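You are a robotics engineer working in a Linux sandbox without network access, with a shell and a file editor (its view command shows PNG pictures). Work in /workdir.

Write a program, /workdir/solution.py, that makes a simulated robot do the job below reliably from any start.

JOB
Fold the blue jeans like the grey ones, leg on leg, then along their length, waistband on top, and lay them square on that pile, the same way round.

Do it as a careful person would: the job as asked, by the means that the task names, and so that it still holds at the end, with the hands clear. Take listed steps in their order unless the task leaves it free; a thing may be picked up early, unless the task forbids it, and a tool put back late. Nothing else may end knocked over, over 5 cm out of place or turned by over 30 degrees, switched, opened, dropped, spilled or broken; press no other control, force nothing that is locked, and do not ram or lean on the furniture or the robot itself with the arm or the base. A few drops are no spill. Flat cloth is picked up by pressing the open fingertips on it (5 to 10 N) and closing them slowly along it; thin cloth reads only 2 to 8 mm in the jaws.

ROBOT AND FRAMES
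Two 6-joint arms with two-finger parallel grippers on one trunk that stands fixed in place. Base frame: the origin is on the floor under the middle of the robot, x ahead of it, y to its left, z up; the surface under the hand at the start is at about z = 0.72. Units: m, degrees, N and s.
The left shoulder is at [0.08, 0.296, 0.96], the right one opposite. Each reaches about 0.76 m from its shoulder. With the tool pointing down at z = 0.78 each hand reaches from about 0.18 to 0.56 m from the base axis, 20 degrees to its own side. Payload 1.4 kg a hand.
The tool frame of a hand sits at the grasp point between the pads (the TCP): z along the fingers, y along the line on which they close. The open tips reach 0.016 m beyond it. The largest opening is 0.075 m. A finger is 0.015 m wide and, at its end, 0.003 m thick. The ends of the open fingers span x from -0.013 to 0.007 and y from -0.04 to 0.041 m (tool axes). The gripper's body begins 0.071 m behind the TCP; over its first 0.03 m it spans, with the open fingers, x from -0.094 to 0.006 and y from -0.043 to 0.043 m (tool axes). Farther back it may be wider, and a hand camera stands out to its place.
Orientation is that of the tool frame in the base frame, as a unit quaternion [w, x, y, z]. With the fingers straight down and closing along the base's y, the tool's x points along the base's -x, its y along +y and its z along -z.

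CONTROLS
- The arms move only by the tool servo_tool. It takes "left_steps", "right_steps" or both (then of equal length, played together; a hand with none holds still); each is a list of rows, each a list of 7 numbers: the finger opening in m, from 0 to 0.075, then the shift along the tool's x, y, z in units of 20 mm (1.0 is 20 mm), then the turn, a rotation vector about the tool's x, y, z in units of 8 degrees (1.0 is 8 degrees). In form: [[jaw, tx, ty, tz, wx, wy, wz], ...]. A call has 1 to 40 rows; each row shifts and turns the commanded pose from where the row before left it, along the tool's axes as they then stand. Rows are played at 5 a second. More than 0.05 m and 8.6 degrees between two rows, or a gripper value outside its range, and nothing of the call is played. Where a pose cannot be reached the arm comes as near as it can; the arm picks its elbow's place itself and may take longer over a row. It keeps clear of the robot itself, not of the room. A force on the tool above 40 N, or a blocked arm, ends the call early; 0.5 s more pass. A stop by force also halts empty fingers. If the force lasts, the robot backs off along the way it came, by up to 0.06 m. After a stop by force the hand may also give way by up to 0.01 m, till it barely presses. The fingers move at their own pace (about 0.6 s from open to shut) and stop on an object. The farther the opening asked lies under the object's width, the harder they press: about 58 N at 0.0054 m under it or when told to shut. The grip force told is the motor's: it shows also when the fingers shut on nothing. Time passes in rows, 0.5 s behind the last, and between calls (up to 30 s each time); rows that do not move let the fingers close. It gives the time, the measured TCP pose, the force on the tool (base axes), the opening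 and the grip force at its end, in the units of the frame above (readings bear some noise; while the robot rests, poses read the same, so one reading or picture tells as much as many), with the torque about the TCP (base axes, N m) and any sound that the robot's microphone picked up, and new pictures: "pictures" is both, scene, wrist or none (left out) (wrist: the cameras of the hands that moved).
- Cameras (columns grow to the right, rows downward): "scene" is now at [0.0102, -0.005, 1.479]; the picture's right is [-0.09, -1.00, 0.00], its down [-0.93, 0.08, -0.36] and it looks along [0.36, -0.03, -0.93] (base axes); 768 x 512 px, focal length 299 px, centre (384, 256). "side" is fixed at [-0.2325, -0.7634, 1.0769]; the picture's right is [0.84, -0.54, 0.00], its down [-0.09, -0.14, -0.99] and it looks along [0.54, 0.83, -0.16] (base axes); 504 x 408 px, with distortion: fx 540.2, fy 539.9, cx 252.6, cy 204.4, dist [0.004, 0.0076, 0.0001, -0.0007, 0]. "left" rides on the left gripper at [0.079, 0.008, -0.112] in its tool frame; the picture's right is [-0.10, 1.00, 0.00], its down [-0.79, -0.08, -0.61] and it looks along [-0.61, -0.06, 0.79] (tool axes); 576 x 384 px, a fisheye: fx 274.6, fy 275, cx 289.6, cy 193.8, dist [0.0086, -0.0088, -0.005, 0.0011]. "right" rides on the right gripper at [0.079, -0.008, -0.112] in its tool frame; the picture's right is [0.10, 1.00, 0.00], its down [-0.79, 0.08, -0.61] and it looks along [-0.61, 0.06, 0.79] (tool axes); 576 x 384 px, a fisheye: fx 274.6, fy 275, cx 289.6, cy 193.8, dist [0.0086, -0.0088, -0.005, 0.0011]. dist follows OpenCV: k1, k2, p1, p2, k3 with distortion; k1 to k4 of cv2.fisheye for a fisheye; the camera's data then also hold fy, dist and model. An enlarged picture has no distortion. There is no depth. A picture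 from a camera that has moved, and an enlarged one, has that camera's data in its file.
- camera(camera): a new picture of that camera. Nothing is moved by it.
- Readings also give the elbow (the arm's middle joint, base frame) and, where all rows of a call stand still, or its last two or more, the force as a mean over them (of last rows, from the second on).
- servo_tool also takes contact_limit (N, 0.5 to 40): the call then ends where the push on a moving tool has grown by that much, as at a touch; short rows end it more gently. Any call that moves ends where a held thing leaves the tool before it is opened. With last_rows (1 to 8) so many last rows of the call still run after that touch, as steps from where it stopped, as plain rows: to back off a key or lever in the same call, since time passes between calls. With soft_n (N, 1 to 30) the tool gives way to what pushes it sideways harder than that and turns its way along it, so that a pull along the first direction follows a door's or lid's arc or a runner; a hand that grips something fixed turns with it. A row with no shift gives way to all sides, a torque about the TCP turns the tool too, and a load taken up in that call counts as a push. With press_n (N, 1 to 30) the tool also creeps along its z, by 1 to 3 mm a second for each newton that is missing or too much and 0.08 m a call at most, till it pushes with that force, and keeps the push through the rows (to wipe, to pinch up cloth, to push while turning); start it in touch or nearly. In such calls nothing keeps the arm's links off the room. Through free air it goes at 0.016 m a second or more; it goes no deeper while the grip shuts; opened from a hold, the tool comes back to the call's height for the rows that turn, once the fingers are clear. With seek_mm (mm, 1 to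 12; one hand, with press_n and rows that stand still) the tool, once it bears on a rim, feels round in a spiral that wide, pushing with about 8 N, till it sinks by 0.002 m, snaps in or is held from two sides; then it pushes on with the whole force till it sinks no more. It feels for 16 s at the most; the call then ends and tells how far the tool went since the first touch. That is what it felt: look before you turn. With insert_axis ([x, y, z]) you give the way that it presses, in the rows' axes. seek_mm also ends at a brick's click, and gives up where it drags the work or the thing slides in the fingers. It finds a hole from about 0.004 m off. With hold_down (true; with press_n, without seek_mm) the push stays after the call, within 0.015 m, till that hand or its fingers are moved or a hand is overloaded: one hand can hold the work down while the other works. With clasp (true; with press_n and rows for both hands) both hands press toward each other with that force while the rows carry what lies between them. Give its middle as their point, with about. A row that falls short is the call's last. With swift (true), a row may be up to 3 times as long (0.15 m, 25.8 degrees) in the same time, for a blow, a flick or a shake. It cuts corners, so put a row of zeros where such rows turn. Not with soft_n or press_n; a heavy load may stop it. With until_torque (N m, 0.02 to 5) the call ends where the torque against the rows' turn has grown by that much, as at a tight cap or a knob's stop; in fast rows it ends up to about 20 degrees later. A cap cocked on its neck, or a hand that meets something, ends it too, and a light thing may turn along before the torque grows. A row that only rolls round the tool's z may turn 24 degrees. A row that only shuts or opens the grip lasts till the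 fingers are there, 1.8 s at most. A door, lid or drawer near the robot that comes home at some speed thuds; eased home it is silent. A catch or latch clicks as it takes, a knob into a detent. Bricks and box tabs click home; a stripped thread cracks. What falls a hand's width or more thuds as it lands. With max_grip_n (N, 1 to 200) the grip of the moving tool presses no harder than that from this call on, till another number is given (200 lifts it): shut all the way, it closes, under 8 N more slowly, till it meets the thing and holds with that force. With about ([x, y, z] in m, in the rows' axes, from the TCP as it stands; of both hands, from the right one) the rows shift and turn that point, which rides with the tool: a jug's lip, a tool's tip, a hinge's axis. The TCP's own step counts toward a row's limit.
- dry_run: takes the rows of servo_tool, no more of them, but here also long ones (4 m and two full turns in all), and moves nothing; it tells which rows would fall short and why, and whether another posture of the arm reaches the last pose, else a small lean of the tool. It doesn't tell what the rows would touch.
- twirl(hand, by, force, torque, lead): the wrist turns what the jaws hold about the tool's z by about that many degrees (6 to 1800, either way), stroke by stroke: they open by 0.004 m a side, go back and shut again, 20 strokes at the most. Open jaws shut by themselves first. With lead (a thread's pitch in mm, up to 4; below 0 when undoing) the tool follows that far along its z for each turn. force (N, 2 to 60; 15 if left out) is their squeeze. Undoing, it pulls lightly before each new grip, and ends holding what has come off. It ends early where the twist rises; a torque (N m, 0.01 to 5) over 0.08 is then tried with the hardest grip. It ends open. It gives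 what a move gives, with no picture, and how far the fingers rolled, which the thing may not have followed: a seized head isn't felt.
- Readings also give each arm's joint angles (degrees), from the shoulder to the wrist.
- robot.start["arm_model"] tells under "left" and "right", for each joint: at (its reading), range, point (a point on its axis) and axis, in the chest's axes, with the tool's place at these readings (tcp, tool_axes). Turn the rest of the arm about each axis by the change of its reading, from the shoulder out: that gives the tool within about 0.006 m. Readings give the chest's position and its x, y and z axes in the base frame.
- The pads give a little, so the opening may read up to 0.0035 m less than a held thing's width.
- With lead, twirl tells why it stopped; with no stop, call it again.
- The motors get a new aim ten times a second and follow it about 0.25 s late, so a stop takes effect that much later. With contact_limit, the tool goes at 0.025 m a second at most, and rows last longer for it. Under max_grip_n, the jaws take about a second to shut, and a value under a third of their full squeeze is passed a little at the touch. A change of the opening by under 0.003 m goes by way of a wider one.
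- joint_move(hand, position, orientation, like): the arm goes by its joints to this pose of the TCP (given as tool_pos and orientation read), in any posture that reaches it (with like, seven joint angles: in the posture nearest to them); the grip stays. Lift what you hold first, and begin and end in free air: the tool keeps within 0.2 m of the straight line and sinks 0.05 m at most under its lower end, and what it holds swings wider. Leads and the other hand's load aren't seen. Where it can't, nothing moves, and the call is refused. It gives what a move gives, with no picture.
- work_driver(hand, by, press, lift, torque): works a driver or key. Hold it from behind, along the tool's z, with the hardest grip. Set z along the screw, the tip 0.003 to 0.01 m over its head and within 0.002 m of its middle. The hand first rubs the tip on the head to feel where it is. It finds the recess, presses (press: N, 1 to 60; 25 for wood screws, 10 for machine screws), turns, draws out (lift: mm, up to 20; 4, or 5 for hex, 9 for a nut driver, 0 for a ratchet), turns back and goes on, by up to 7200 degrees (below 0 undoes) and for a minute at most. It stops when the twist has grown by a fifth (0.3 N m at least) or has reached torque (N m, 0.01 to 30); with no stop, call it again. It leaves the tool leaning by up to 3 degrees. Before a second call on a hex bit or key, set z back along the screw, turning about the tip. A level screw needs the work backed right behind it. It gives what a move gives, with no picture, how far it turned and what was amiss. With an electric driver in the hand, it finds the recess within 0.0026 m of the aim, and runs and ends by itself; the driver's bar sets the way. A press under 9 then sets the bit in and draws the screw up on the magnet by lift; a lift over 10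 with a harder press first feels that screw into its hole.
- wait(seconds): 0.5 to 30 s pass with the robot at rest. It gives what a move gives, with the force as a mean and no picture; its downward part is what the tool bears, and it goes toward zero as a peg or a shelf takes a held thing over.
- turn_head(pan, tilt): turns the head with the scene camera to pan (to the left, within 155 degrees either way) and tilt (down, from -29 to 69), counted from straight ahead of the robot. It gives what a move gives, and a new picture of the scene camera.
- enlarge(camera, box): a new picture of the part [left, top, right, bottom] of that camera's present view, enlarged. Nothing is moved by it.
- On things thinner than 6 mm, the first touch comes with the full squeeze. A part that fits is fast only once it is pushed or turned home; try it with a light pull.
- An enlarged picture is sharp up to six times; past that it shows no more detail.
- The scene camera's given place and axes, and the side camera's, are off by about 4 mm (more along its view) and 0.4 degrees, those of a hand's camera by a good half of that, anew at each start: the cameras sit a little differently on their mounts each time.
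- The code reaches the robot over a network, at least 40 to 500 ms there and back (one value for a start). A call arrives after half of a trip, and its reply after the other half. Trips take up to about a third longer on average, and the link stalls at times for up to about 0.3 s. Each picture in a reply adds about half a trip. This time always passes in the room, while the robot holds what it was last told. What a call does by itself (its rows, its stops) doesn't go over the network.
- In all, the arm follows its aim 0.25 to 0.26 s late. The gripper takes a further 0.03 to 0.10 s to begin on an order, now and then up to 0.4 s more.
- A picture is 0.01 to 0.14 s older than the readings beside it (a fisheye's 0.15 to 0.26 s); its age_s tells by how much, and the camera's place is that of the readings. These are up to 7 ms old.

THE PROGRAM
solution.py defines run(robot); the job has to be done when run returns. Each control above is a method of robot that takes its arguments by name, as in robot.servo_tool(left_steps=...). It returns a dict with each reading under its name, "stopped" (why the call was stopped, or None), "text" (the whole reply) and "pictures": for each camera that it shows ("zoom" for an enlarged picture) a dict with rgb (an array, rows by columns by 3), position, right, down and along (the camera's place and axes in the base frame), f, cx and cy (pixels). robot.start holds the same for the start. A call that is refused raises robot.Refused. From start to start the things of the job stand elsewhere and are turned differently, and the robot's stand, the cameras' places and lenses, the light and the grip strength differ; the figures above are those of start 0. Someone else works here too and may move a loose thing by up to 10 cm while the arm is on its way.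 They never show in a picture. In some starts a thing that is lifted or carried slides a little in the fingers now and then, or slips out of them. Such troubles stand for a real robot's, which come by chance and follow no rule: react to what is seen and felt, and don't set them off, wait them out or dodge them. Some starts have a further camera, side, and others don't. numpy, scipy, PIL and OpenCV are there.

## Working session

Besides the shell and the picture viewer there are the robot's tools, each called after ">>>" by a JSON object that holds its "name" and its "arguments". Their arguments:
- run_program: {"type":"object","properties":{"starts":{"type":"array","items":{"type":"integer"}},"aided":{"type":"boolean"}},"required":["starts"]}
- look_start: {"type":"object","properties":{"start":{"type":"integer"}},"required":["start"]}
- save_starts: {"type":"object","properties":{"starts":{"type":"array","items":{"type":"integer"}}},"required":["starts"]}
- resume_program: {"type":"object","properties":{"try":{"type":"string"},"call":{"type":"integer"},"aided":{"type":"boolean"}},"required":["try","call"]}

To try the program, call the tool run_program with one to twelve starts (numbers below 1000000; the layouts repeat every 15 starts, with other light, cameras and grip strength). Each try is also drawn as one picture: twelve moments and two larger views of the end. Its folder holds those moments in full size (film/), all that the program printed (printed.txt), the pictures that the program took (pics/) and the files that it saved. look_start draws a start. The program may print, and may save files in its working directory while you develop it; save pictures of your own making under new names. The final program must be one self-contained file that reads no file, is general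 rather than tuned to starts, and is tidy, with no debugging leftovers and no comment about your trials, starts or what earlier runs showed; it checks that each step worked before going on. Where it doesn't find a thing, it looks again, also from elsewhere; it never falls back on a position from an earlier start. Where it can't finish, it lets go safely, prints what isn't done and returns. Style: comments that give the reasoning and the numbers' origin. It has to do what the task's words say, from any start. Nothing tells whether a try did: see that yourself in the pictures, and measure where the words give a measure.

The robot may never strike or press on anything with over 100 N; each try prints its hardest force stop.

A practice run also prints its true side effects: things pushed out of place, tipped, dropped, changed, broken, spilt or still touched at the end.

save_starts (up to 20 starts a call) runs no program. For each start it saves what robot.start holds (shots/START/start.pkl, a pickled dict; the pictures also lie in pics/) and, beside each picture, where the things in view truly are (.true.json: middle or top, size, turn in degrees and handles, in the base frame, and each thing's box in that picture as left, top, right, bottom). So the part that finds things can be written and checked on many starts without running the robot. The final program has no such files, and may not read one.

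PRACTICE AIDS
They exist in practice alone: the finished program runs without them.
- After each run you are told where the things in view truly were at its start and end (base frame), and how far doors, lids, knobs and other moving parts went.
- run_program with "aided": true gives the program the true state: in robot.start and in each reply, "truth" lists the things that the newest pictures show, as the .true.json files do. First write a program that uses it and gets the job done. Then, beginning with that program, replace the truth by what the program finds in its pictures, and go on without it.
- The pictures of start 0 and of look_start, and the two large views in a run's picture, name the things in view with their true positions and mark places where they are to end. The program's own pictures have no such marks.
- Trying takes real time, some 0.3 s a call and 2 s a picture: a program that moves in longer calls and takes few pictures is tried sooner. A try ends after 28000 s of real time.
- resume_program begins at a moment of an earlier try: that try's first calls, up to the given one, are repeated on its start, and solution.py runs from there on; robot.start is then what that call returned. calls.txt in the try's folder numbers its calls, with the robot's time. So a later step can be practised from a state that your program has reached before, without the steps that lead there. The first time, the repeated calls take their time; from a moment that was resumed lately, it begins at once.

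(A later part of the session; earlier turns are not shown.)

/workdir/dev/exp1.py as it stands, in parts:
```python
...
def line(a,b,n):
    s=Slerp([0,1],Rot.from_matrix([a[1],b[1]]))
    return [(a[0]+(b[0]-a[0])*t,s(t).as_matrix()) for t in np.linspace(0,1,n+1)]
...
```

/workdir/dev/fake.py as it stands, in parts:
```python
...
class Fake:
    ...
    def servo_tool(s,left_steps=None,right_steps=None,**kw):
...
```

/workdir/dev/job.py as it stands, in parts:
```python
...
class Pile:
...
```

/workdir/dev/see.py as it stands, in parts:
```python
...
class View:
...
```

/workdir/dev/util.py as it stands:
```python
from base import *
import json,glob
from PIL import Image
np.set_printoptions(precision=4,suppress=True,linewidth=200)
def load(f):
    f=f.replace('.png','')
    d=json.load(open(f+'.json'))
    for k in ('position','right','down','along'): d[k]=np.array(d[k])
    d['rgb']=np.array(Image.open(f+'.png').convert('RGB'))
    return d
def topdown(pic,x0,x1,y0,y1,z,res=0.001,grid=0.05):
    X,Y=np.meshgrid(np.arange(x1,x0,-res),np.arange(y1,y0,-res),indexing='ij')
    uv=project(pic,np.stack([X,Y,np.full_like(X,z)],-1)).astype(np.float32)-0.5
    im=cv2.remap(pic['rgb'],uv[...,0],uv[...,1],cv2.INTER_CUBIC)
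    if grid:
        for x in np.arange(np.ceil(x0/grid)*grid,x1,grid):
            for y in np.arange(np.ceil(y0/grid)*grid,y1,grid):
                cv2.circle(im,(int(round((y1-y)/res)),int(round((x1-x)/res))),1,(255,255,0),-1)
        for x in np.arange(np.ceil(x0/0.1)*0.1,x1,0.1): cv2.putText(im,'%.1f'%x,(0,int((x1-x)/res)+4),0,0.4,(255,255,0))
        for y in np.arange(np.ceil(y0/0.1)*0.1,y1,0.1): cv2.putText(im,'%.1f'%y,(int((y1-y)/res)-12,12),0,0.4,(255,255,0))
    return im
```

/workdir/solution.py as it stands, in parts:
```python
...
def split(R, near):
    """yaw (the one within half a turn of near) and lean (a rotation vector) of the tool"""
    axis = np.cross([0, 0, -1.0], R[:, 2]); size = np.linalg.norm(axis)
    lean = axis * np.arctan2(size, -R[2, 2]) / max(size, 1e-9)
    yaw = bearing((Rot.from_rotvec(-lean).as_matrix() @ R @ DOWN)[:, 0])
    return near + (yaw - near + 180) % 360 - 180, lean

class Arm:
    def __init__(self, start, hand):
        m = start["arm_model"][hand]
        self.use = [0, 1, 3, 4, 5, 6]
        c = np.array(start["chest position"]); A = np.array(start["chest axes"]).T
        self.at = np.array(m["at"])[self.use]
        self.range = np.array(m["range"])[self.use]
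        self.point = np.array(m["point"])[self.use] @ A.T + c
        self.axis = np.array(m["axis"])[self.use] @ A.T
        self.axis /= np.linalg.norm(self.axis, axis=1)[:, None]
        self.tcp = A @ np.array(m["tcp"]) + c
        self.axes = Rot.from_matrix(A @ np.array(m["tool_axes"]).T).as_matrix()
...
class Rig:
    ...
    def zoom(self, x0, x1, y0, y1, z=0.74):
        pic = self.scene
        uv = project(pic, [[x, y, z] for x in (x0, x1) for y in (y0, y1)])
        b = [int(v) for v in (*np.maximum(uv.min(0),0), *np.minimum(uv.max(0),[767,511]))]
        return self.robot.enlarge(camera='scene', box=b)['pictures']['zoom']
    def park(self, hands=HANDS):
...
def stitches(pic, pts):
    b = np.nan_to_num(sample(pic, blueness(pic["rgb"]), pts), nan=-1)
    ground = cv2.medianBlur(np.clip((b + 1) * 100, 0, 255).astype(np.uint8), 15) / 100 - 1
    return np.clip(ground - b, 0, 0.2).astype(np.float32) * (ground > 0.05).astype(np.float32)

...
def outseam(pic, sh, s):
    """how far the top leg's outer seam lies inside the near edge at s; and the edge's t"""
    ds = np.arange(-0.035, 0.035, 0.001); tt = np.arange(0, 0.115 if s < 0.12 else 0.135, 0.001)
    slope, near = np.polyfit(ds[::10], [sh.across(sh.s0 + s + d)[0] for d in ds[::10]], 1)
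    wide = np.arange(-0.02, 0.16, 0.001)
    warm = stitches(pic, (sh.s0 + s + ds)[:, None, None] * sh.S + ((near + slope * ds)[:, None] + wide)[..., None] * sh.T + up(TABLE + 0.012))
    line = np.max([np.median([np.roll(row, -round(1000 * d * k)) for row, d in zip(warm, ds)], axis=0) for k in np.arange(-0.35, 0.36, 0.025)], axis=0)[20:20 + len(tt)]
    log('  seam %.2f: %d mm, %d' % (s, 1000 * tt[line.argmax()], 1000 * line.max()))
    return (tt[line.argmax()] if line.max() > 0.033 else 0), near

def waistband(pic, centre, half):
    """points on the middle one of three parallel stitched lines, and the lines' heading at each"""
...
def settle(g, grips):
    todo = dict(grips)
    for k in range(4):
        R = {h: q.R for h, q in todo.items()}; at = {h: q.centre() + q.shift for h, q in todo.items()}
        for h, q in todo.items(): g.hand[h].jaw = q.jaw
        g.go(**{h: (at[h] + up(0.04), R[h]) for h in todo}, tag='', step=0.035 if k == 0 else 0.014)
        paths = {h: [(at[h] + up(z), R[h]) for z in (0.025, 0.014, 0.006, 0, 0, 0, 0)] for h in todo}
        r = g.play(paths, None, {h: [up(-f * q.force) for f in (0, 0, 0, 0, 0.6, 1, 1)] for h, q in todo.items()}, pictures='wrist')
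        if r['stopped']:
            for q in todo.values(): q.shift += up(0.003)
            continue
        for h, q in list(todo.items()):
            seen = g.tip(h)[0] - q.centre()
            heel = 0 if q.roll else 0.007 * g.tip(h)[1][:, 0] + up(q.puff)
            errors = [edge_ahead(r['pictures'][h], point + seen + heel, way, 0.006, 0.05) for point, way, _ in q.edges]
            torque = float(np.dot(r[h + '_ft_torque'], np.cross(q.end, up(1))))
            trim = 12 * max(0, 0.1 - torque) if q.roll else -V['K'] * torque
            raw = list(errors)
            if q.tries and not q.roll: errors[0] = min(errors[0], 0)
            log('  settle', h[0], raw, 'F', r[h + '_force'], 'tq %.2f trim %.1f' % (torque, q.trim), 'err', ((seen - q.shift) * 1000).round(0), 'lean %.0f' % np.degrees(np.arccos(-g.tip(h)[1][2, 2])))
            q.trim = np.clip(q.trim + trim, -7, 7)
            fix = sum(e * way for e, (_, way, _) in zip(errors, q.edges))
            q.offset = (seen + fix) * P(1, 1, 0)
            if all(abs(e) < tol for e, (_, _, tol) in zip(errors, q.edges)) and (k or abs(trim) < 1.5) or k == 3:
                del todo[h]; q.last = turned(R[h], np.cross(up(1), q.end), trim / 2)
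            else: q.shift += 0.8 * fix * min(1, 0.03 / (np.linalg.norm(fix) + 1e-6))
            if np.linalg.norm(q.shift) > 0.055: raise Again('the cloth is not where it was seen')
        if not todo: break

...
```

View /workdir/pics/m.png

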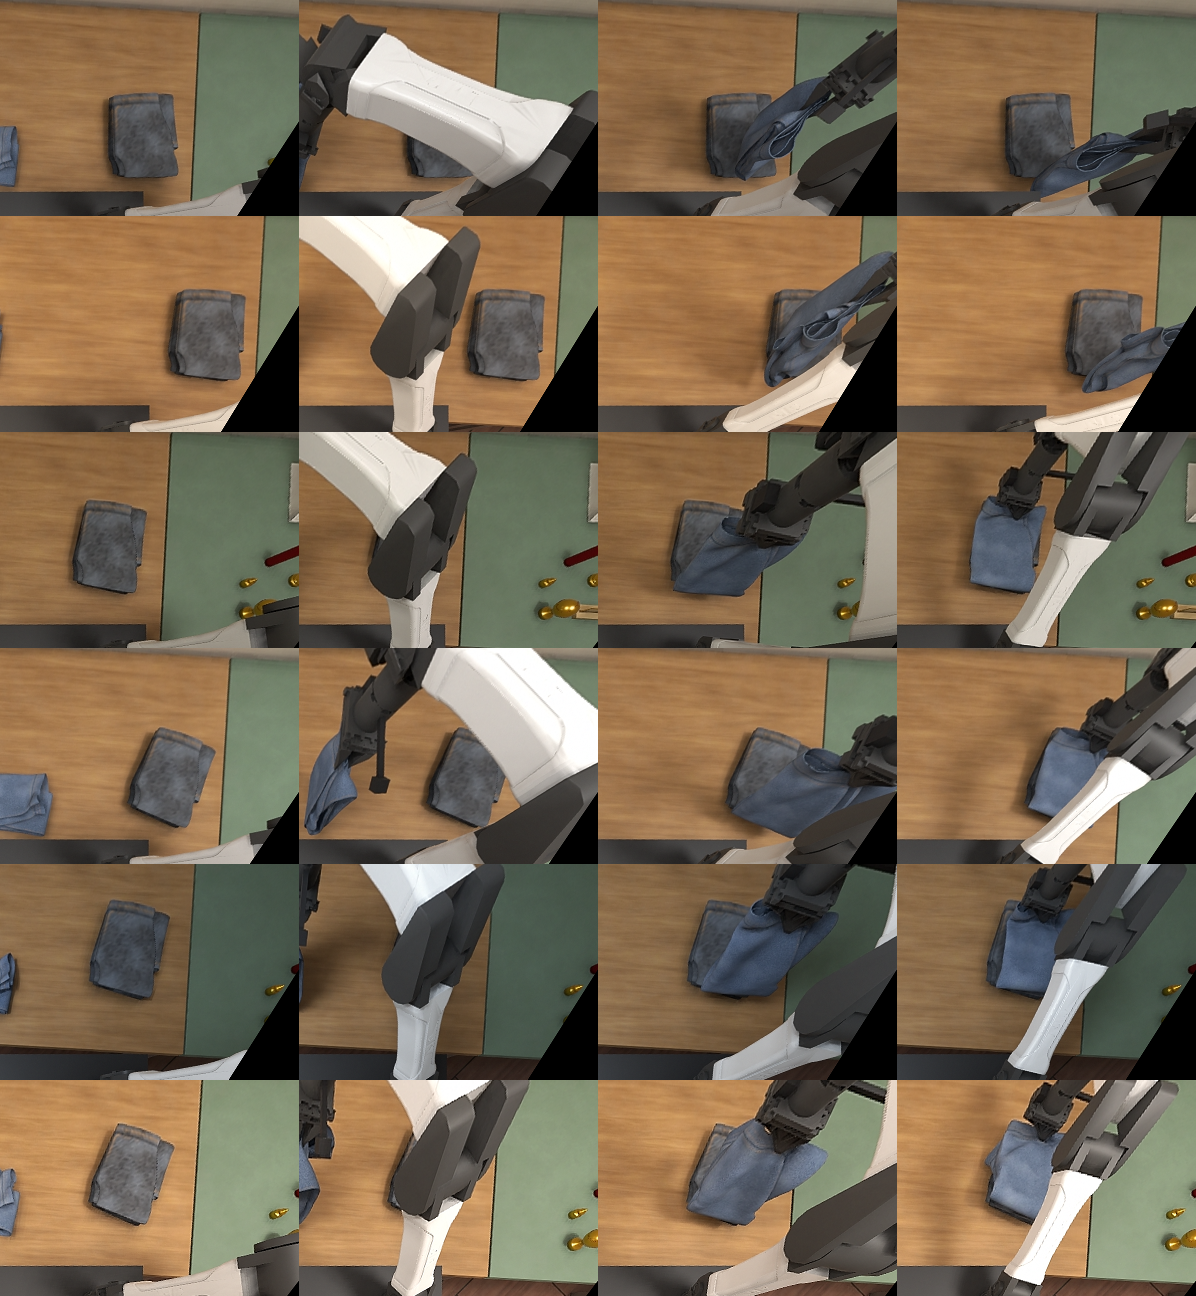

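```bash
cd /workdir/dev; grep -h "TEXT" ../runs/02[3-9]_*/log.txt ../runs/03*_*/log.txt | sed 's/[0-9.]\+/N/g' | sort | uniq -c | sort -rn | head; grep -h "ik miss" ../runs/03[2-6]_*/log.txt | head -20; grep -h -B2 -A2 "left the tool" ../runs/02[3-9]_*/log.txt ../runs/03*_*/log.txt | cut -c1-170 | head -50; python3 - <<'E'
from util import *
exec(open('rig.py').read()); exec(open('see.py').read()); exec(open('job.py').read())
for d in sorted(glob.glob('/workdir/runs/036_*')):
    fs=sorted(glob.glob(d+'/pics/*scene.png')); v=View(load(fs[2])); p=Pile(v); print(d[-3:],round(v.wood,2),round(p.tint-v.wood,2),round(v.level-v.wood,2),np.round(p.ends,2),round(p.length,3))
E
grep -h "TRUE flat\|GREY flat" ../runs/036_start225/log.txt
```

```text
     19    TEXT ['stopped in row N (left hand): the arm was blocked; the commanded pose is now the measured one']
      5    TEXT ["right hand out of reach, approached as far as the arm can: row N (row N: the arm would meet the robot's body; short by N m and N degrees)"]
      3    TEXT ['stopped in row N (right hand): the force on the tool passed its limit at N N (the readings are from after the stop); the commanded pose is now the measured one']
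      2    TEXT ['stopped in row N (left hand): the force on the tool passed its limit at N N (the readings are from after the stop); the commanded pose is now the measured one']
      1    TEXT ['stopped in row N (left hand): the held thing left the tool; the commanded pose is now the measured one']
   !! ik miss right [ 0.5014 -0.5639  0.886 ] 0.0106 [ -24.   55.   42.   84.   98. -114.]
part   t=103.5 L [0.448 0.355 0.722] err [-6.  9. -4.] [1. 0. 0.] F [7.  4.  2.7] w 0.0212 
   grip 4.0 [-0.03  0.04 -0.07]
   TEXT ['stopped in row 2 (left hand): the held thing left the tool; the commanded pose is now the measured one']
part   t=105.0 L [0.448 0.352 0.725] err [0. 0. 0.] [0. 0. 0.] F [0.8 1.5 2.1] w 0.0112 stopped in row 2 (left hand): the held thing left the tool; the commanded pose is 
   grip 3.7 [-0.08 -0.09  0.  ]
part   t=106.7 L [0.45  0.344 0.724] err [-2.  8.  1.] [1. 0. 0.] F [-0.4  2.6  4.6] w 0.0055 
225 -0.73 0.74 1.0 [-0.18 -0.01] 0.264
226 -0.77 0.73 1.0 [-0.22 -0.06] 0.272
227 -0.8 0.71 0.97 [-0.28 -0.11] 0.261
228 -0.68 0.75 1.0 [-0.11  0.05] 0.257
229 -0.66 0.75 1.01 [-0.11  0.07] 0.264
230 -0.62 0.74 0.99 [-0.08  0.1 ] 0.263
232 -0.61 0.73 0.98 [-0.07  0.1 ] 0.263
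233 -0.81 0.74 1.01 [-0.26 -0.08] 0.263
234 -0.68 0.74 1.0 [-0.13  0.04] 0.264
235 -0.66 0.72 0.98 [-0.14  0.04] 0.259
236 -0.71 0.72 0.98 [-0.17  0.  ] 0.256
239 -0.86 0.74 1.01 [-0.32 -0.14] 0.262
TRUE flat [0.417 0.023 0.724] [[0.301, 0.391, 0.732], [0.194, -0.32, 0.729], [0.599, -0.343, 0.729], [0.577, 0.376, 0.728]] 0.739
GREY flat {'name': 'folded grey jeans', 'centre': [0.358, -0.507, 0.76], 'size': [0.199, 0.264, 0.027], 'yaw': -88.0, 'tilt': 0, 'foot_top_z': [0.747, 0.774]}
GREY flat {'name': 'folded grey jeans', 'centre': [0.366, -0.505, 0.733], 'size': [0.199, 0.264, 0.027], 'yaw': -91.0, 'tilt': 0, 'foot_top_z': [0.72, 0.747]}
```

```bash
cd /workdir/dev; cat > f1.py <<'E'
"""Fold the blue jeans like the grey pairs and lay them square on their pile.

The jeans lie across the table in front of the robot, waist to the left, the pile beyond the hems.
1. Both hands pinch the far outer seam and lay that leg on the near one. An edge that stays turned
   back is stroked out.
2. The right hand folds the hems in and the left hand folds the waist over them. That gives thirds,
   as long as the grey pairs, with the waistband on top.
3. The right hand takes the bundle at the waistband, where one grip holds all its layers, lets it
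   hang and drapes it onto the pile, with the waistband over the grey one.
Each step is measured in a picture before the next begins. Units are m, degrees and N, in the base
frame. A pose is a pair: the point between the fingertips, and the tool's axes as a matrix.
"""
import cv2
import numpy as np
from scipy.spatial.transform import Rotation

HANDS = ("left", "right")
SIDE = {"left": 1, "right": -1}
TABLE = 0.72  # the work surface, as the task gives it
TIP = 0.016  # the fingertips reach this far beyond the TCP
JAW = 0.075  # the largest opening
TRIES = 3


class Again(Exception):
    """A step went wrong in a way that a fresh look and another go may put right."""


class Stuck(Exception):
    """The job can't be finished."""


def log(*a): open('log.txt','a').write(' '.join(str(np.round(x,4)) if isinstance(x,(float,list,np.ndarray)) and np.asarray(x).dtype.kind=='f' else str(x) for x in a)+'\n')  #D
np.set_printoptions(precision=4, suppress=True, linewidth=200)  #D
# ---------------------------------------------------------------------------------------- geometry

def vec(*values):
    return np.array(values, float)


def up(z):
    return vec(0, 0, z)


def level(v):
    return v * vec(1, 1, 0)


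def heading(degrees):
    """The level unit vector that points so far left of straight ahead."""
    return vec(np.cos(np.radians(degrees)), np.sin(np.radians(degrees)), 0)


def bearing(v):
    return np.degrees(np.arctan2(v[1], v[0]))


def turned(axes, about, degrees):
    return Rotation.from_rotvec(about * np.radians(degrees)).as_matrix() @ axes


def downward(yaw):
    """Fingers straight down, turned by yaw; at 0 they close along y and the camera faces ahead."""
    return turned(np.diag([-1.0, 1.0, -1.0]), up(1), yaw)


def leaned(axes, degrees, toward):
    """The axes with the fingertips swung toward a heading."""
    return turned(axes, heading(toward - 90), degrees)


def yaw_and_lean(axes, near):
    """Split axes into the yaw that lies within half a turn of near, and a lean (rotation vector)."""
    about = np.cross(up(-1), axes[:, 2])
    size = np.linalg.norm(about)
    lean = about * np.arctan2(size, -axes[2, 2]) / max(size, 1e-9)
    yaw = bearing(-(Rotation.from_rotvec(-lean).as_matrix() @ axes)[:, 0])
    return near + (yaw - near + 180) % 360 - 180, lean


def turn_between(a, b):
    return Rotation.from_matrix(b @ a.T).as_rotvec()


def blend(a, b, share):
    return Rotation.from_rotvec(turn_between(a, b) * share).as_matrix() @ a


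# ---------------------------------------------------------------------------------------- the arms

class Arm:
    """Kinematics from the robot's own arm model."""

    JOINTS = [0, 1, 3, 4, 5, 6]  # the third of the seven readings is no joint: it is always 0
    ELBOW = 42  # the least bend of the elbow; a straighter arm can't correct along its length

    def __init__(self, start, hand):
        model = start["arm_model"][hand]
        chest, frame = np.array(start["chest position"]), np.array(start["chest axes"])
        self.rest = np.array(model["at"])[self.JOINTS]
        self.low, self.high = np.array(model["range"], float)[self.JOINTS].T
        self.points = np.array(model["point"])[self.JOINTS] @ frame + chest
        self.hinges = np.array(model["axis"])[self.JOINTS] @ frame
        self.hinges /= np.linalg.norm(self.hinges, axis=1)[:, None]
        self.tcp = np.array(model["tcp"]) @ frame + chest
        self.axes = Rotation.from_matrix((np.array(model["tool_axes"]) @ frame).T).as_matrix()
        self.foot = level(self.points[0])  # under the upright first joint
        self.sense = self.hinges[0, 2]  # +1 where that joint counts to the left

    def azimuth(self, point):
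        return bearing(point - self.foot)

    def forward(self, q):
        """The fingertips' place, the tool's axes, and the 6 x 6 Jacobian at the fingertips."""
        turns = Rotation.from_rotvec(self.hinges * np.radians(q - self.rest)[:, None]).as_matrix()
        frame, shift, points, hinges = np.eye(3), np.zeros(3), [], []
        for turn, point, hinge in zip(turns, self.points, self.hinges):
            points.append(frame @ point + shift)
            hinges.append(frame @ hinge)
            shift = shift + frame @ (point - turn @ point)
            frame = frame @ turn
        axes = frame @ self.axes
        tip = frame @ self.tcp + shift + TIP * axes[:, 2]
        return tip, axes, np.hstack([np.cross(hinges, tip - np.array(points)), hinges]).T

    def inverse(self, tip, axes, q=None, elbow=ELBOW):
        """Joint angles for a pose, and the degrees by which the tool's axes fall short of it.

        Without q the search begins elbow up and leaves the wrist's roll free, so that the caller
        sees how far past its range it would have to go.
        """
        low, high = self.low + 4, self.high - 4  # room for the lead that Hand adds
        low[2] = elbow
        if q is None:
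            azimuth = self.azimuth(tip)
            roll = azimuth - yaw_and_lean(axes, azimuth)[0]
            q = vec(azimuth * self.sense, 30, 90, 50, 90, roll * self.sense)
            low[5], high[5] = -270, 270
        q = np.clip(q, low, high)
        weight = vec(1, 1, 1, 0.03, 0.03, 0.03)  # the place comes first: a radian counts as 3 cm
        for _ in range(60):
            place, now, jacobian = self.forward(q)
            error = np.r_[tip - place, turn_between(now, axes)]
            free = np.ones(6, bool)
            for _ in range(4):  # damped least squares, leaving out the joints at their stops
                rows = weight[:, None] * jacobian * free
                step = np.linalg.solve(rows.T @ rows + 1e-5 * np.eye(6), rows.T @ (weight * error))
                stopped = ((q <= low) & (step < 0)) | ((q >= high) & (step > 0))
                if not stopped.any():
                    break
                free &= ~stopped
            size = np.degrees(np.abs(step).max())
            if size < 0.01:
                break
            q = np.clip(q + np.degrees(step) * min(1, 15 / size), low, high)
        return q, np.degrees(np.linalg.norm(error[3:]))

    def reach(self, tip, axes, toward=None, most=44, elbow=55):
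        """The axes leaned no more than the arm needs to get there, and the degrees still missing."""
        if abs(tip[1]) < 0.5 and tip[2] < 0.85:
            # The gripper's body has to stay clear of the robot's platform at the table's near
            # edge: close to it, lean the body away, a degree for 2 mm. The body is deeper than wide.
            clear = 0.28 if abs(axes[1, 1]) > 0.8 else 0.255
            axes = leaned(axes, np.clip((tip[0] - clear) / 0.002, -25, 0), 0)
        for lean in range(0, most + 1, 2):
            tried = leaned(axes, lean, self.azimuth(tip) if toward is None else toward)
            q, short = self.inverse(tip, tried, elbow=elbow)
            if short < 1:
                break
        over = q[5] - np.clip(q[5], self.low[5] + 4, self.high[5] - 4)
        return turned(tried, tried[:, 2], -over * self.sense), abs(over) + 90 * (short >= 1)

    def pose(self, tip, axes, *args, **kwargs):
        return tip, self.reach(tip, axes, *args, **kwargs)[0]


class Hand:
    """Turns poses into rows for servo_tool, allowing for the soft joints."""

    # Each joint is a spring with friction. It stops short of its command by friction over
    # stiffness (degrees), and a push needs a further lead of torque over stiffness (N m / rad).
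    FRICTION = vec(0.35, 1.35, 1.0, 1.2, 0.6, 1.0)
    STIFFNESS = vec(80, 80, 80, 20, 10, 10)

    def __init__(self, start, name):
        self.name, self.arm = name, Arm(start, name)
        self.jaw = min(start[name + "_gripper_width"], JAW)
        self.restart(start)

    def read(self, reply):
        w, x, y, z = reply[self.name + "_orientation"]
        axes = Rotation.from_quat([x, y, z, w]).as_matrix()
        return np.array(reply[self.name + "_tool_pos"]) + TIP * axes[:, 2], axes

    def restart(self, reply):
        """At the start and after a stop, the robot counts rows from the measured pose."""
        self.aim = self.sent = self.read(reply)
        self.q = np.array(reply[self.name + "_joint angles"])[Arm.JOINTS]
        self.trail = np.zeros(6)

    def command(self, pose, push):
        """What to command so that the fingertips come to this pose and push down with this force."""
        q = self.arm.inverse(*pose, self.q)[0]
        self.trail = np.clip(self.trail + (q - self.q) / 0.3, -1, 1)  # friction turns with the joint
        self.q, self.aim = q, pose
        torque = -push * self.arm.forward(q)[2][2]
        lead = self.FRICTION * self.trail + np.degrees(torque / self.STIFFNESS)
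        return self.arm.forward(np.clip(q + lead, self.arm.low + 1, self.arm.high - 1))[:2]

    def offset(self, pose):
        """From the last command to this one: the TCP's shift and the turn, in the tool's axes."""
        (tip, axes), (last_tip, last) = pose, self.sent
        shift = tip - TIP * axes[:, 2] - (last_tip - TIP * last[:, 2])
        return shift @ last, np.degrees(turn_between(last, axes) @ last)

    def rows(self, pose, count):
        (tip, axes), rows = self.sent, []
        for share in np.arange(1, count + 1) / count:
            between = tip + (pose[0] - tip) * share, blend(axes, pose[1], share)
            shift, turn = self.offset(between)
            rows.append([float(self.jaw), *(shift / 0.02).tolist(), *(turn / 8).tolist()])
            self.sent = between
        return rows


class Rig:
    """Both arms and the head."""

    def __init__(self, robot):
        self.robot, self.reply = robot, robot.start
        self.hand = {h: Hand(robot.start, h) for h in HANDS}
        self.arm = {h: self.hand[h].arm for h in HANDS}
        self.parked, self.gaze = set(), None

    def tip(self, h):
        return self.hand[h].read(self.reply)[0]

    def width(self, h):
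        return self.reply[h + "_gripper_width"]

    def holds(self, h):
        return self.hand[h].jaw == 0 and self.width(h) > 0.001  # half of the thinnest cloth

    def play(self, paths, jaws=None, pushes=None, pictures=None):
        """Play a pose, and if given an opening and a push, per row and hand. True if not stopped."""
        rows = {h: [] for h in paths}
        for k, poses in enumerate(zip(*paths.values())):
            goals, count = {}, 1
            for h, pose in zip(paths, poses):
                hand = self.hand[h]
                hand.jaw = jaws[h][k] if jaws else hand.jaw
                goals[h] = hand.command(pose, pushes[h][k] if pushes else 0)
                shift, turn = map(np.linalg.norm, hand.offset(goals[h]))
                count = max(count, int(np.ceil(max(shift / 0.047, turn / 8.3))))  # a row's limits
            for h, goal in goals.items():
                rows[h] += self.hand[h].rows(goal, count)
        options = {"pictures": pictures} if pictures else {}
        for i in range(0, len(rows[h]), 40):
            steps = {h + "_steps": rows[h][i:i + 40] for h in rows}
            self.reply = self.robot.servo_tool(**steps, **options)
            short = [h for h in rows if self.reply["stopped"] or h + " hand out of reach" in self.reply["text"]]
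            if short: log('   TEXT', str([l for l in self.reply['text'].split('\n') if 'stopped' in l or 'out of reach' in l])[:230])  #D
            for h in short:
                self.hand[h].restart(self.reply)
            if short:
                return False
        return True

    def go(self, ways, step=0.035, rest=0, pictures=None):
        """Move hands together through their lists of poses, by step or 6.5 degrees a row at most.

        Yaw is counted from the arm's own azimuth, so the wrist never goes round by its stop.
        """
        marks, paths = {}, {h: [] for h in ways}
        for h, way in ways.items():
            poses = [self.hand[h].aim] + way
            marks[h] = np.array([np.r_[(tip, *yaw_and_lean(axes, self.arm[h].azimuth(tip)))] for tip, axes in poses])
        for k in range(len(way)):
            changes = {h: marks[h][k + 1] - marks[h][k] for h in ways}
            count = max(max(np.linalg.norm(c[:3]) / step, np.linalg.norm([c[3], *np.degrees(c[4:])]) / 6.5)
                        for c in changes.values())
            count = max(1, int(np.ceil(count - 1e-6)))
            for h in ways:
                for i in range(1, count + 1):
                    mark = marks[h][k] + changes[h] * i / count
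                    paths[h].append((mark[:3], Rotation.from_rotvec(mark[4:]).as_matrix() @ downward(mark[3])))
        return self.play({h: path + path[-1:] * rest for h, path in paths.items()}, pictures=pictures)

    def carry(self, ways, **options):
        """Go with cloth in the hands. After a stop, go on only if they all still hold it."""
        for _ in range(TRIES):
            arrived = self.go(ways, **options)
            if not all(map(self.holds, ways)):
                raise Again("the cloth slipped out of the fingers")
            if arrived:
                return
            h = next(iter(ways))
            passed = np.argmin([np.linalg.norm(tip - self.tip(h)) for tip, _ in ways[h]])
            ways = {h: way[min(passed + 1, len(way) - 1):] for h, way in ways.items()}
        raise Again("the arm was stopped on its way")

    def open(self, hands):
        """Open in two stages, so that the fingers don't flick the cloth."""
        self.play({h: [self.hand[h].aim] * 2 for h in hands}, {h: [0.02, 0.04] for h in hands})

    def let_go(self, hands=HANDS):
        """Lower what the hands hold to just over the pile's height, open them and lift them clear."""
        def at_height(h, limit, z):
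            tip, axes = self.hand[h].aim
            return [self.arm[h].pose(level(tip) + up(limit(tip[2], z)), axes)]

        hands = [h for h in hands if h not in self.parked]
        if any(map(self.holds, hands)):
            self.go({h: at_height(h, min, TABLE + 0.075) for h in hands if self.holds(h)}, step=0.02)
        if hands:
            self.open(hands)
            self.go({h: at_height(h, max, TABLE + 0.14) for h in hands}, step=0.02)

    @staticmethod
    def gate(h):
        """A pose high over the table's side, by which a hand leaves the work and comes back."""
        return vec(0.33, 0.45 * SIDE[h], 0.95), downward(30 * SIDE[h])

    def park(self, hands=HANDS):
        """Swing arms out beside the shoulders, where they hide neither the jeans nor the pile."""
        ways = {h: [self.gate(h), (vec(0.10, 0.58 * SIDE[h], 0.97), downward(75 * SIDE[h]))]
                for h in hands if h not in self.parked}
        if ways and not any(self.go(ways) for _ in range(TRIES)):
            raise Stuck("the arms can't get out of the camera's way")
        self.parked |= set(hands)

    def unpark(self, hands):
        ways = {h: [self.gate(h)] for h in hands if h in self.parked}
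        self.parked -= set(hands)
        if ways:
            self.go(ways)

    def picture(self, gaze=None):
        if gaze in (None, self.gaze):
            return self.robot.camera(camera="scene")["pictures"]["scene"]
        self.gaze = gaze
        self.robot.turn_head(pan=gaze[0], tilt=gaze[1])
        return self.picture()  # the turn's own picture may be older than the head's last motion

    def enlarge(self, view):
        """The jeans and 5 cm around them, sharp enough to show their stitches."""
        low, high = GRID[view.blue].min(0) - 0.05, GRID[view.blue].max(0) + 0.05
        corners = project(view.picture, [(x, y, TABLE + 0.02) for x in (low[0], high[0]) for y in (low[1], high[1])])
        size = np.array(view.picture["rgb"].shape[1::-1]) - 1
        box = np.r_[np.maximum(corners.min(0), 0), np.minimum(corners.max(0), size)]
        return self.robot.enlarge(camera="scene", box=box.astype(int).tolist())["pictures"]["zoom"]


E
cat > f2.py <<'E'
# ------------------------------------------------------------------------------------------ seeing

# Pictures are resampled on a level map of everything within the arms' reach.
CELL = 0.002
GRID = np.stack(np.meshgrid(np.arange(0.1, 0.9, CELL), np.arange(-1.0, 0.8, CELL), [0.0], indexing="ij"), -1)[:, :, 0]

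# Colours are told by their tint, log(blue / red), which shading doesn't change. A colour cast adds
# the same to all tints, so they are counted from the wood's: grey cloth lies 0.74 above it, blue
# denim 1.0. The wood itself lies near -0.7, under any cast well below WOODY.
WOODY = -0.3
NOT_WOOD = 0.4
BLUE = 0.87

# Pan and tilt: first the view that holds both the jeans and the pile, then views to either side.
GAZES = ((-5, 60), (-25, 55), (20, 55), (-45, 45), (0, 42))


def project(picture, points):
    rays = np.asarray(points, float) - picture["position"]
    x, y, z = (rays @ np.asarray(picture[axis]) for axis in ("right", "down", "along"))
    if picture.get("model") == "fisheye":
        radius = np.hypot(x, y) + 1e-12
        angle = np.arctan2(radius, z)
        scale = angle * np.polyval([*picture["dist"][::-1], 1], angle ** 2) / radius
    else:
        scale = 1 / np.maximum(z, 1e-6)
    return np.stack([picture["cx"] + picture["f"] * x * scale,
                     picture["cy"] + picture.get("fy", picture["f"]) * y * scale], -1)


def tint_at(picture, points, weights=(-1, 0, 1)):
    """The tint (or another mix of log colours) at a 2-D array of points; NaN outside the picture."""
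    logs = np.log(cv2.GaussianBlur(picture["rgb"].astype(np.float32), (0, 0), 0.7) + 3)  # 3: grain
    pixels = project(picture, points).astype(np.float32) - 0.5
    return cv2.remap(logs @ np.float32(weights), pixels[..., 0], pixels[..., 1], cv2.INTER_LINEAR,
                     borderValue=float("nan"))


def median(values):
    return np.median(values) if values.size else np.nan


def morphed(mask, how, radius):
    disc = cv2.getStructuringElement(cv2.MORPH_ELLIPSE, (2 * round(radius / CELL) + 1,) * 2)
    return cv2.morphologyEx(mask.astype(np.uint8), how, disc) > 0


def grown(mask, radius):
    return morphed(mask, cv2.MORPH_DILATE, radius)


def patches(mask, radius):
    """The mask's connected parts, largest first, without what is thinner than twice the radius."""
    count, labels = cv2.connectedComponents(morphed(mask, cv2.MORPH_OPEN, radius).astype(np.uint8), connectivity=4)
    return (labels == i + 1 for i in np.argsort(-np.bincount(labels.ravel(), minlength=count)[1:]))


def largest(mask, radius):
    return next(patches(mask, radius), np.zeros_like(mask))


def area_of(mask):
    return mask.sum() * CELL ** 2


class View:
    """A scene picture mapped at the height z, and the blue jeans in it."""

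    def __init__(self, picture, z=TABLE + 0.008):
        self.picture = picture
        self.tint = tint_at(picture, GRID + up(z))
        self.wood = median(self.tint[self.tint < WOODY - 0.15])
        core = largest(self.tint > self.wood + BLUE, 0.006)
        self.denim = median(self.tint[core])
        # A blurred edge lies where the tint is halfway between those of its two sides.
        self.blue = largest(grown(core, 0.008) & (self.tint > (self.wood + self.denim) / 2), 0.002)

    def jeans(self):
        """This view if it holds the whole of the jeans, which even folded cover over 0.02 m2."""
        cut_off = np.isnan(self.tint[grown(self.blue, 0.01)]).any()
        return self if area_of(self.blue) > 0.02 and not cut_off else None


def search(rig, finder, what):
    """What finder makes of a view; if that is nothing, the head looks from its other angles."""
    for gaze in GAZES:
        found = finder(View(rig.picture(gaze)))
        if found:
            return found
    raise Stuck(what + " can't be found")


def look(rig, hands=HANDS):
    rig.park(hands)
    return search(rig, View.jeans, "the blue jeans")


class Outline:
    """The jeans' outline in their own axes: s along them, from the waist; t across, away from the robot."""

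    def __init__(self, mask, head):
        self.mask, self.head, self.area = mask, head, area_of(mask)
        self.S, self.T = heading(head), heading(head + 90)
        self.s, self.t = GRID[mask] @ self.S, GRID[mask] @ self.T
        self.start, self.end = np.percentile(self.s, [0.15, 99.85])  # without stray cells
        self.length = self.end - self.start

    def at(self, s, t, z=0.0):
        return s * self.S + t * self.T + up(TABLE + z)

    def across(self, s, half=0.005):
        """The near and the far edge at s."""
        away = np.abs(self.s - s)
        return np.percentile(self.t[away < away.min() + half], [0.5, 99.5])

    def along(self, t):
        """The two ends at t."""
        away = np.abs(self.t - t)
        return np.percentile(self.s[away < away.min() + 0.008], [0.2, 99.8])

    def edges(self, first, last):
        """Places s between two shares of the length, and the near and the far edge at each."""
        places = self.start + self.length * np.linspace(first, last, 18)
        return (places, *np.transpose([self.across(s) for s in places]))

    def aligned(self, first, last, far_share=0.0):
        """The outline with s along that part of its near edge; with far_share 0.5, along its middle."""
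        outline = self
        for _ in range(2):
            places, near, far = outline.edges(first, last)
            slope = np.polyfit(places, near + far_share * (far - near), 1)[0]
            outline = Outline(self.mask, outline.head + np.degrees(slope))
        return outline


def spread_outline(mask):
    """Jeans that lie spread out are symmetric about their long axis; s runs to the robot's right."""
    longest = np.linalg.eigh(np.cov(GRID[mask][:, :2].T))[1][:, 1]
    return Outline(mask, bearing(-longest * np.sign(longest[1]))).aligned(0.04, 0.96, 0.5)


def legs_outline(mask, head):
    """Below the hips, which take up the first third, the outer seam is straight."""
    return Outline(mask, head).aligned(0.45, 0.95)


def edge_error(picture, point, way):
    """By how much the cloth's edge lies beyond a point, going the way out; 5 cm either way at most."""
    steps, sideways = np.arange(-0.05, 0.05, 0.0005), np.linspace(-0.006, 0.006, 9)
    tint = tint_at(picture, point + steps[:, None, None] * way + sideways[:, None] * np.cross(up(1), way))
    wood = np.mean(tint < WOODY, axis=1) > 0.5
    return steps[np.argmin(np.cumsum(wood) - np.cumsum(~wood))]  # the cut that sorts the fewest wrongly


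def stitching(picture, origin, along, across, depth):
    """For each mm of depth from origin, going across: how plainly a stitched line runs along there.

    The thread is orange, so its tint lies below that of the denim within 15 mm. A line has to run
    over most of 7 cm, at a slant of up to 20 degrees; it counts as seen from STITCHED up.
    """
    run, steps = np.arange(-0.035, 0.035, 0.001), np.arange(-0.02, depth + 0.02, 0.001)
    tint = np.nan_to_num(tint_at(picture, origin + run[:, None, None] * along + steps[:, None] * across), nan=-1)
    ground = cv2.medianBlur(np.clip((tint + 1) * 100, 0, 255).astype(np.uint8), 15) / 100 - 1
    thread = np.clip(ground - tint, 0, 0.2) * (ground > 0.05)
    lines = [np.median([np.roll(row, -round(1000 * d * slant)) for row, d in zip(thread, run)], axis=0)
             for slant in np.arange(-0.35, 0.36, 0.025)]
    return np.max(lines, axis=0)[20:-20]


STITCHED = 0.033  # about half of what a line shows in an enlarged picture; plain denim shows none


def outer_seam(picture, jeans, s, depth):
    """A point on the near edge at s from the waist, and how far inside it the top leg's seam lies."""
    run = np.linspace(-0.035, 0.025, 7)
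    slope, near = np.polyfit(run, [jeans.across(jeans.start + s + d)[0] for d in run], 1)
    edge = jeans.at(jeans.start + s, near, 0.012)
    lines = stitching(picture, edge, jeans.S + slope * jeans.T, jeans.T, depth)
    log('  seam %.2f: %d mm, %d' % (s, lines.argmax(), 1000 * lines.max()))  #D
    return edge, 0.001 * lines.argmax() * (lines.max() > STITCHED)


def waistband_seen(picture, end, head):
    """Whether a waistband lies on top at this end of a bundle: three stitched lines, 14 mm apart."""
    scores = []
    for side in (-0.03, 0, 0.03):
        origin = end + heading(head + 90) * side + heading(head) * 0.02
        lines = stitching(picture, origin, heading(head + 90), -heading(head), 0.13)
        loose = cv2.dilate(lines[None], np.ones((1, 7)))[0]  # creases and slopes change the spacing
        scores.append(np.min([loose[:-28], lines[14:-14], loose[28:]], axis=0).max())
    log('  band', np.array(scores))  #D
    return max(scores) > STITCHED / 2  # the weakest of the three lines counts


class Pile:
    """The grey pile: its top's middle, its length, and the heading toward its waistband."""

    HEIGHT = 0.054  # two pairs in thirds, of twelve layers each

    def __init__(self, picture, mask, tint):
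        # The mask holds the pile's sides too. A cell of the top has its foot within the mask as well.
        camera = np.asarray(picture["position"])
        feet = camera + (GRID - camera) * (TABLE + self.HEIGHT - camera[2]) / (TABLE - camera[2])
        cells = ((feet - GRID[0, 0]) / CELL).astype(np.float32)
        top = mask & (cv2.remap(mask.astype(np.uint8), cells[..., 1], cells[..., 0], cv2.INTER_NEAREST) > 0)
        self.mask, self.points, self.tint = mask, GRID[top], np.median(tint[top])
        centre, sides, angle = cv2.minAreaRect(self.points[:, :2].astype(np.float32))
        self.centre = vec(*centre, 0)
        self.length = max(sides) + 0.022  # the two rounded ends, which that test cuts off
        head = (angle + 90 * (sides[0] < sides[1]) + 90) % 180 - 90
        # The waistband's orange stitching makes its end, the last 4 cm, the less blue one.
        along, across = (GRID - self.centre) @ heading(head), (GRID - self.centre) @ heading(head + 90)
        bands = [(np.abs(sign * along - max(sides) / 2 + 0.022) < 0.016) & (np.abs(across) < 0.04) for sign in (1, -1)]
        ahead, behind = (np.percentile(tint[band], 25) for band in bands)
        self.head = head if ahead < behind else head - 180
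        log('pile', self.centre, self.head, self.length, [ahead, behind])  #D

    @classmethod
    def find(cls, view):
        """A grey patch of about a quarter of the jeans' area, with wood along most of its rim."""
        points = GRID + up(TABLE + cls.HEIGHT)
        tint, green = tint_at(view.picture, points), tint_at(view.picture, points, (-1, 2, -1))
        wood = tint < view.wood + NOT_WOOD - 0.1
        grey = (tint > view.wood + NOT_WOOD) & (green < median(green[wood]) + 0.12)  # not the green desk
        best, best_share = None, 0.5
        for mask in patches(grey, 0.008):
            if area_of(mask) < 0.025:
                break
            rim = grown(mask, 0.014) & ~grown(mask, 0.004)
            fits = area_of(mask) < 0.09 and np.median(tint[mask]) < view.wood + BLUE
            if fits and wood[rim].mean() > best_share and not np.isnan(tint[rim]).any():
                best, best_share = mask, wood[rim].mean()
        return None if best is None else cls(view.picture, best, tint)

    def follow(self, picture):
        """Whether the pile has been moved, which shows as wood where it stood; if so, follow it.

        The arm and its load hide much of the pile, so its old outline is fitted to the wood alone:
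        as little as possible inside it, as much as possible along its rim.
        """
        view = View(picture, TABLE + self.HEIGHT)
        wood = view.tint < view.wood + NOT_WOOD - 0.1
        bared = wood[~grown(~self.mask, 0.008)].mean()
        log('  bared', bared)  #D
        if bared < 0.03:
            return False
        half, sway = round(0.22 / CELL), round(0.12 / CELL)  # it may have gone 10 cm either way
        row, column = (self.centre - GRID[0, 0])[:2] / CELL
        pattern = np.float32(grown(self.mask, 0.014)) - 4 * np.float32(self.mask)
        pattern = cv2.getRectSubPix(pattern, (2 * half + 1,) * 2, (column, row))
        around = cv2.getRectSubPix(np.float32(wood), (2 * (half + sway) + 1,) * 2, (column, row))
        fits = []
        for turn in range(-30, 31, 2):
            matrix = cv2.getRotationMatrix2D((half, half), turn, 1)
            scores = cv2.matchTemplate(around, cv2.warpAffine(pattern, matrix, pattern.shape), cv2.TM_CCORR)
            fits.append((scores.max(), turn, *np.unravel_index(scores.argmax(), scores.shape)))
        _, turn, i, j = max(fits)
        matrix = cv2.getRotationMatrix2D((column, row), turn, 1) + [[0, 0, j - sway], [0, 0, i - sway]]
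        self.mask = cv2.warpAffine(np.uint8(self.mask), matrix, self.mask.shape[::-1]) > 0
        self.centre, self.head = self.centre + vec(i - sway, j - sway, 0) * CELL, self.head + turn
        log('  MOVED', self.centre, self.head)  #D
        return True

    def misfit(self, picture, length, width):
        """How far the middle of a bundle of this size lies off the pile's, and by what it is turned.

        Only its left edge and its near end are measured: the arm may hide the rest.
        """
        view = View(picture, TABLE + self.HEIGHT + 0.014)  # half the bundle's height
        blue = largest(view.blue & (view.tint > (self.tint + view.denim) / 2), 0.004)
        if area_of(blue) < length * width / 5:
            raise Again("the jeans are not to be seen on the pile")
        bundle = Outline(blue, self.head)
        run = np.linspace(0.035, 0.16, 11)  # past the rounded corner and short of the hand
        slope, left = np.polyfit(run - length / 2, [bundle.across(bundle.start + d, 0.003)[1] for d in run], 1)
        near = bundle.along(left - slope * length / 2 - 0.02)[0] + slope * (width / 2 - 0.02)
        return level(bundle.at(near + length / 2, left - width / 2)) - self.centre, np.degrees(np.arctan(slope))


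E
cat > f3.py <<'E'
# ---------------------------------------------------------------------------------------- gripping

class Grip:
    """One hand's plan to pick up cloth at an edge.

    The inner fingertip is set down at hold, the outer one an opening further along the way out.
    edges lists (point, way out, tolerance) for the cloth's edges that the hand is set by.
    axes(tip, rolled) gives the tool's axes at a place, with rolled applied to them.
    Unrolled, both fingers close along the cloth and pinch up a pleat. Rolled, it is a scoop: the
    inner finger stays on the cloth, and the outer one slides over the table, under all its layers.
    A good grip's width lies between least and most; moves shift the place after each bad one.
    """

    def __init__(self, hold, way, opening, axes, edges, least, moves, most=JAW, roll=0, force=5, squeeze=5, bulge=0):
        self.hold, self.way, self.opening, self.axes, self.edges = hold, way, opening, axes, edges
        self.least, self.most, self.moves, self.roll, self.bulge = least, most, moves, roll, bulge
        self.force, self.squeeze = force, squeeze  # pushes on the cloth, before and while closing
        self.shift = np.zeros(3)  # what the hand's camera has added to the planned place
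        self.offset = np.zeros(3)  # where the arm's readings put a point, less the scene camera's place
        self.trim, self.misses = 0.0, 0
        self.set, self.held = None, None  # the axes it was set down with; its pose once shut

    def centre(self, shut=0.0):
        """The planned point between the fingertips when they have closed by this share."""
        half = self.opening / 2 * (1 - shut if self.roll else 1)
        return self.hold + half * (self.way * np.cos(np.radians(self.roll)) + up(np.sin(np.radians(self.roll))))

    def rolled(self, axes, degrees):
        return turned(axes, np.cross(up(1), self.way), degrees)

    def correct(self, reply, h, tip, axes, first):
        """Correct the place by the hand's picture and the roll by its torque. True if both were right."""
        drift = tip - self.centre()
        # A leaning finger touches with its heel, 7 mm from its middle, and the edge beside it bulges.
        touch = drift if self.roll else drift + 0.007 * axes[:, 0] + up(self.bulge)
        errors = [edge_error(reply["pictures"][h], point + touch, way) for point, way, _ in self.edges]
        log('  settle', h[0], errors, 'F', reply[h + '_force'], 'trim %.1f' % self.trim)  #D
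        if self.misses and not self.roll:
            errors[0] = min(errors[0], 0)  # a missed pleat has pushed the edge out; don't follow it
        fix = sum(error * way for error, (_, way, _) in zip(errors, self.edges))
        self.offset = level(drift + fix)
        # The wrist is up to 6 degrees off its reading. A pleat needs both fingers to bear alike (no
        # torque), a scoop the inner one (0.1 N m). One finger alone gives about 0.2 N m.
        torque = np.dot(reply[h + "_ft_torque"], np.cross(self.way, up(1)))
        trim = 12 * (max(0, 0.1 - torque) if self.roll else -torque)
        self.trim = np.clip(self.trim + trim, -7, 7)
        self.set = self.rolled(self.set, trim / 2)
        placed = all(abs(error) < tolerance for error, (_, _, tolerance) in zip(errors, self.edges))
        return (None if placed and (abs(trim) < 1.5 or not first) else fix)

    def after_miss(self, width):
        """Try a little elsewhere, and harder if too little was caught; ask less from the third miss on."""
        move = self.moves[self.misses]
        self.misses += 1
        self.hold = self.hold + move
        self.edges = [(point + move - way * (move @ way), way, tolerance) for point, way, tolerance in self.edges]
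        if width < self.least:
            self.force = min(self.force + 1, 6.5)  # friction adds up to 3 N: within the task's 10 N
            self.squeeze = self.squeeze if self.roll else self.force
        if self.misses >= 3:
            self.least, self.most = max(0.002, 0.7 * self.least), self.most + 0.001


def set_down(rig, grips):
    """Press the open fingers on the cloth, and move them till the hands' cameras show them in place.

    Camera and fingers are rigid together, so this takes out the errors of the arm's readings and of
    the scene camera, and follows cloth that has been moved a little since it was seen.
    """
    for attempt in range(4):
        places = {h: grip.centre() + grip.shift for h, grip in grips.items()}
        for h, grip in grips.items():
            grip.set = grip.axes(places[h], lambda axes: grip.rolled(axes, grip.roll + grip.trim))
            rig.hand[h].jaw = grip.opening
        rig.go({h: [(places[h] + up(0.04), grips[h].set)] for h in grips}, step=0.014 if attempt else 0.035)
        heights, shares = (0.025, 0.014, 0.006, 0, 0, 0, 0), vec(0, 0, 0, 0, 0.6, 1, 1)
        paths = {h: [(places[h] + up(z), grips[h].set) for z in heights] for h in grips}
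        if not rig.play(paths, pushes={h: shares * grips[h].force for h in grips}, pictures="wrist"):
            if attempt == 3:
                raise Again("the fingers can't be set down")
            for grip in grips.values():
                grip.shift += up(0.003)
            continue
        fixes = {h: grip.correct(rig.reply, h, *rig.hand[h].read(rig.reply), not attempt) for h, grip in grips.items()}
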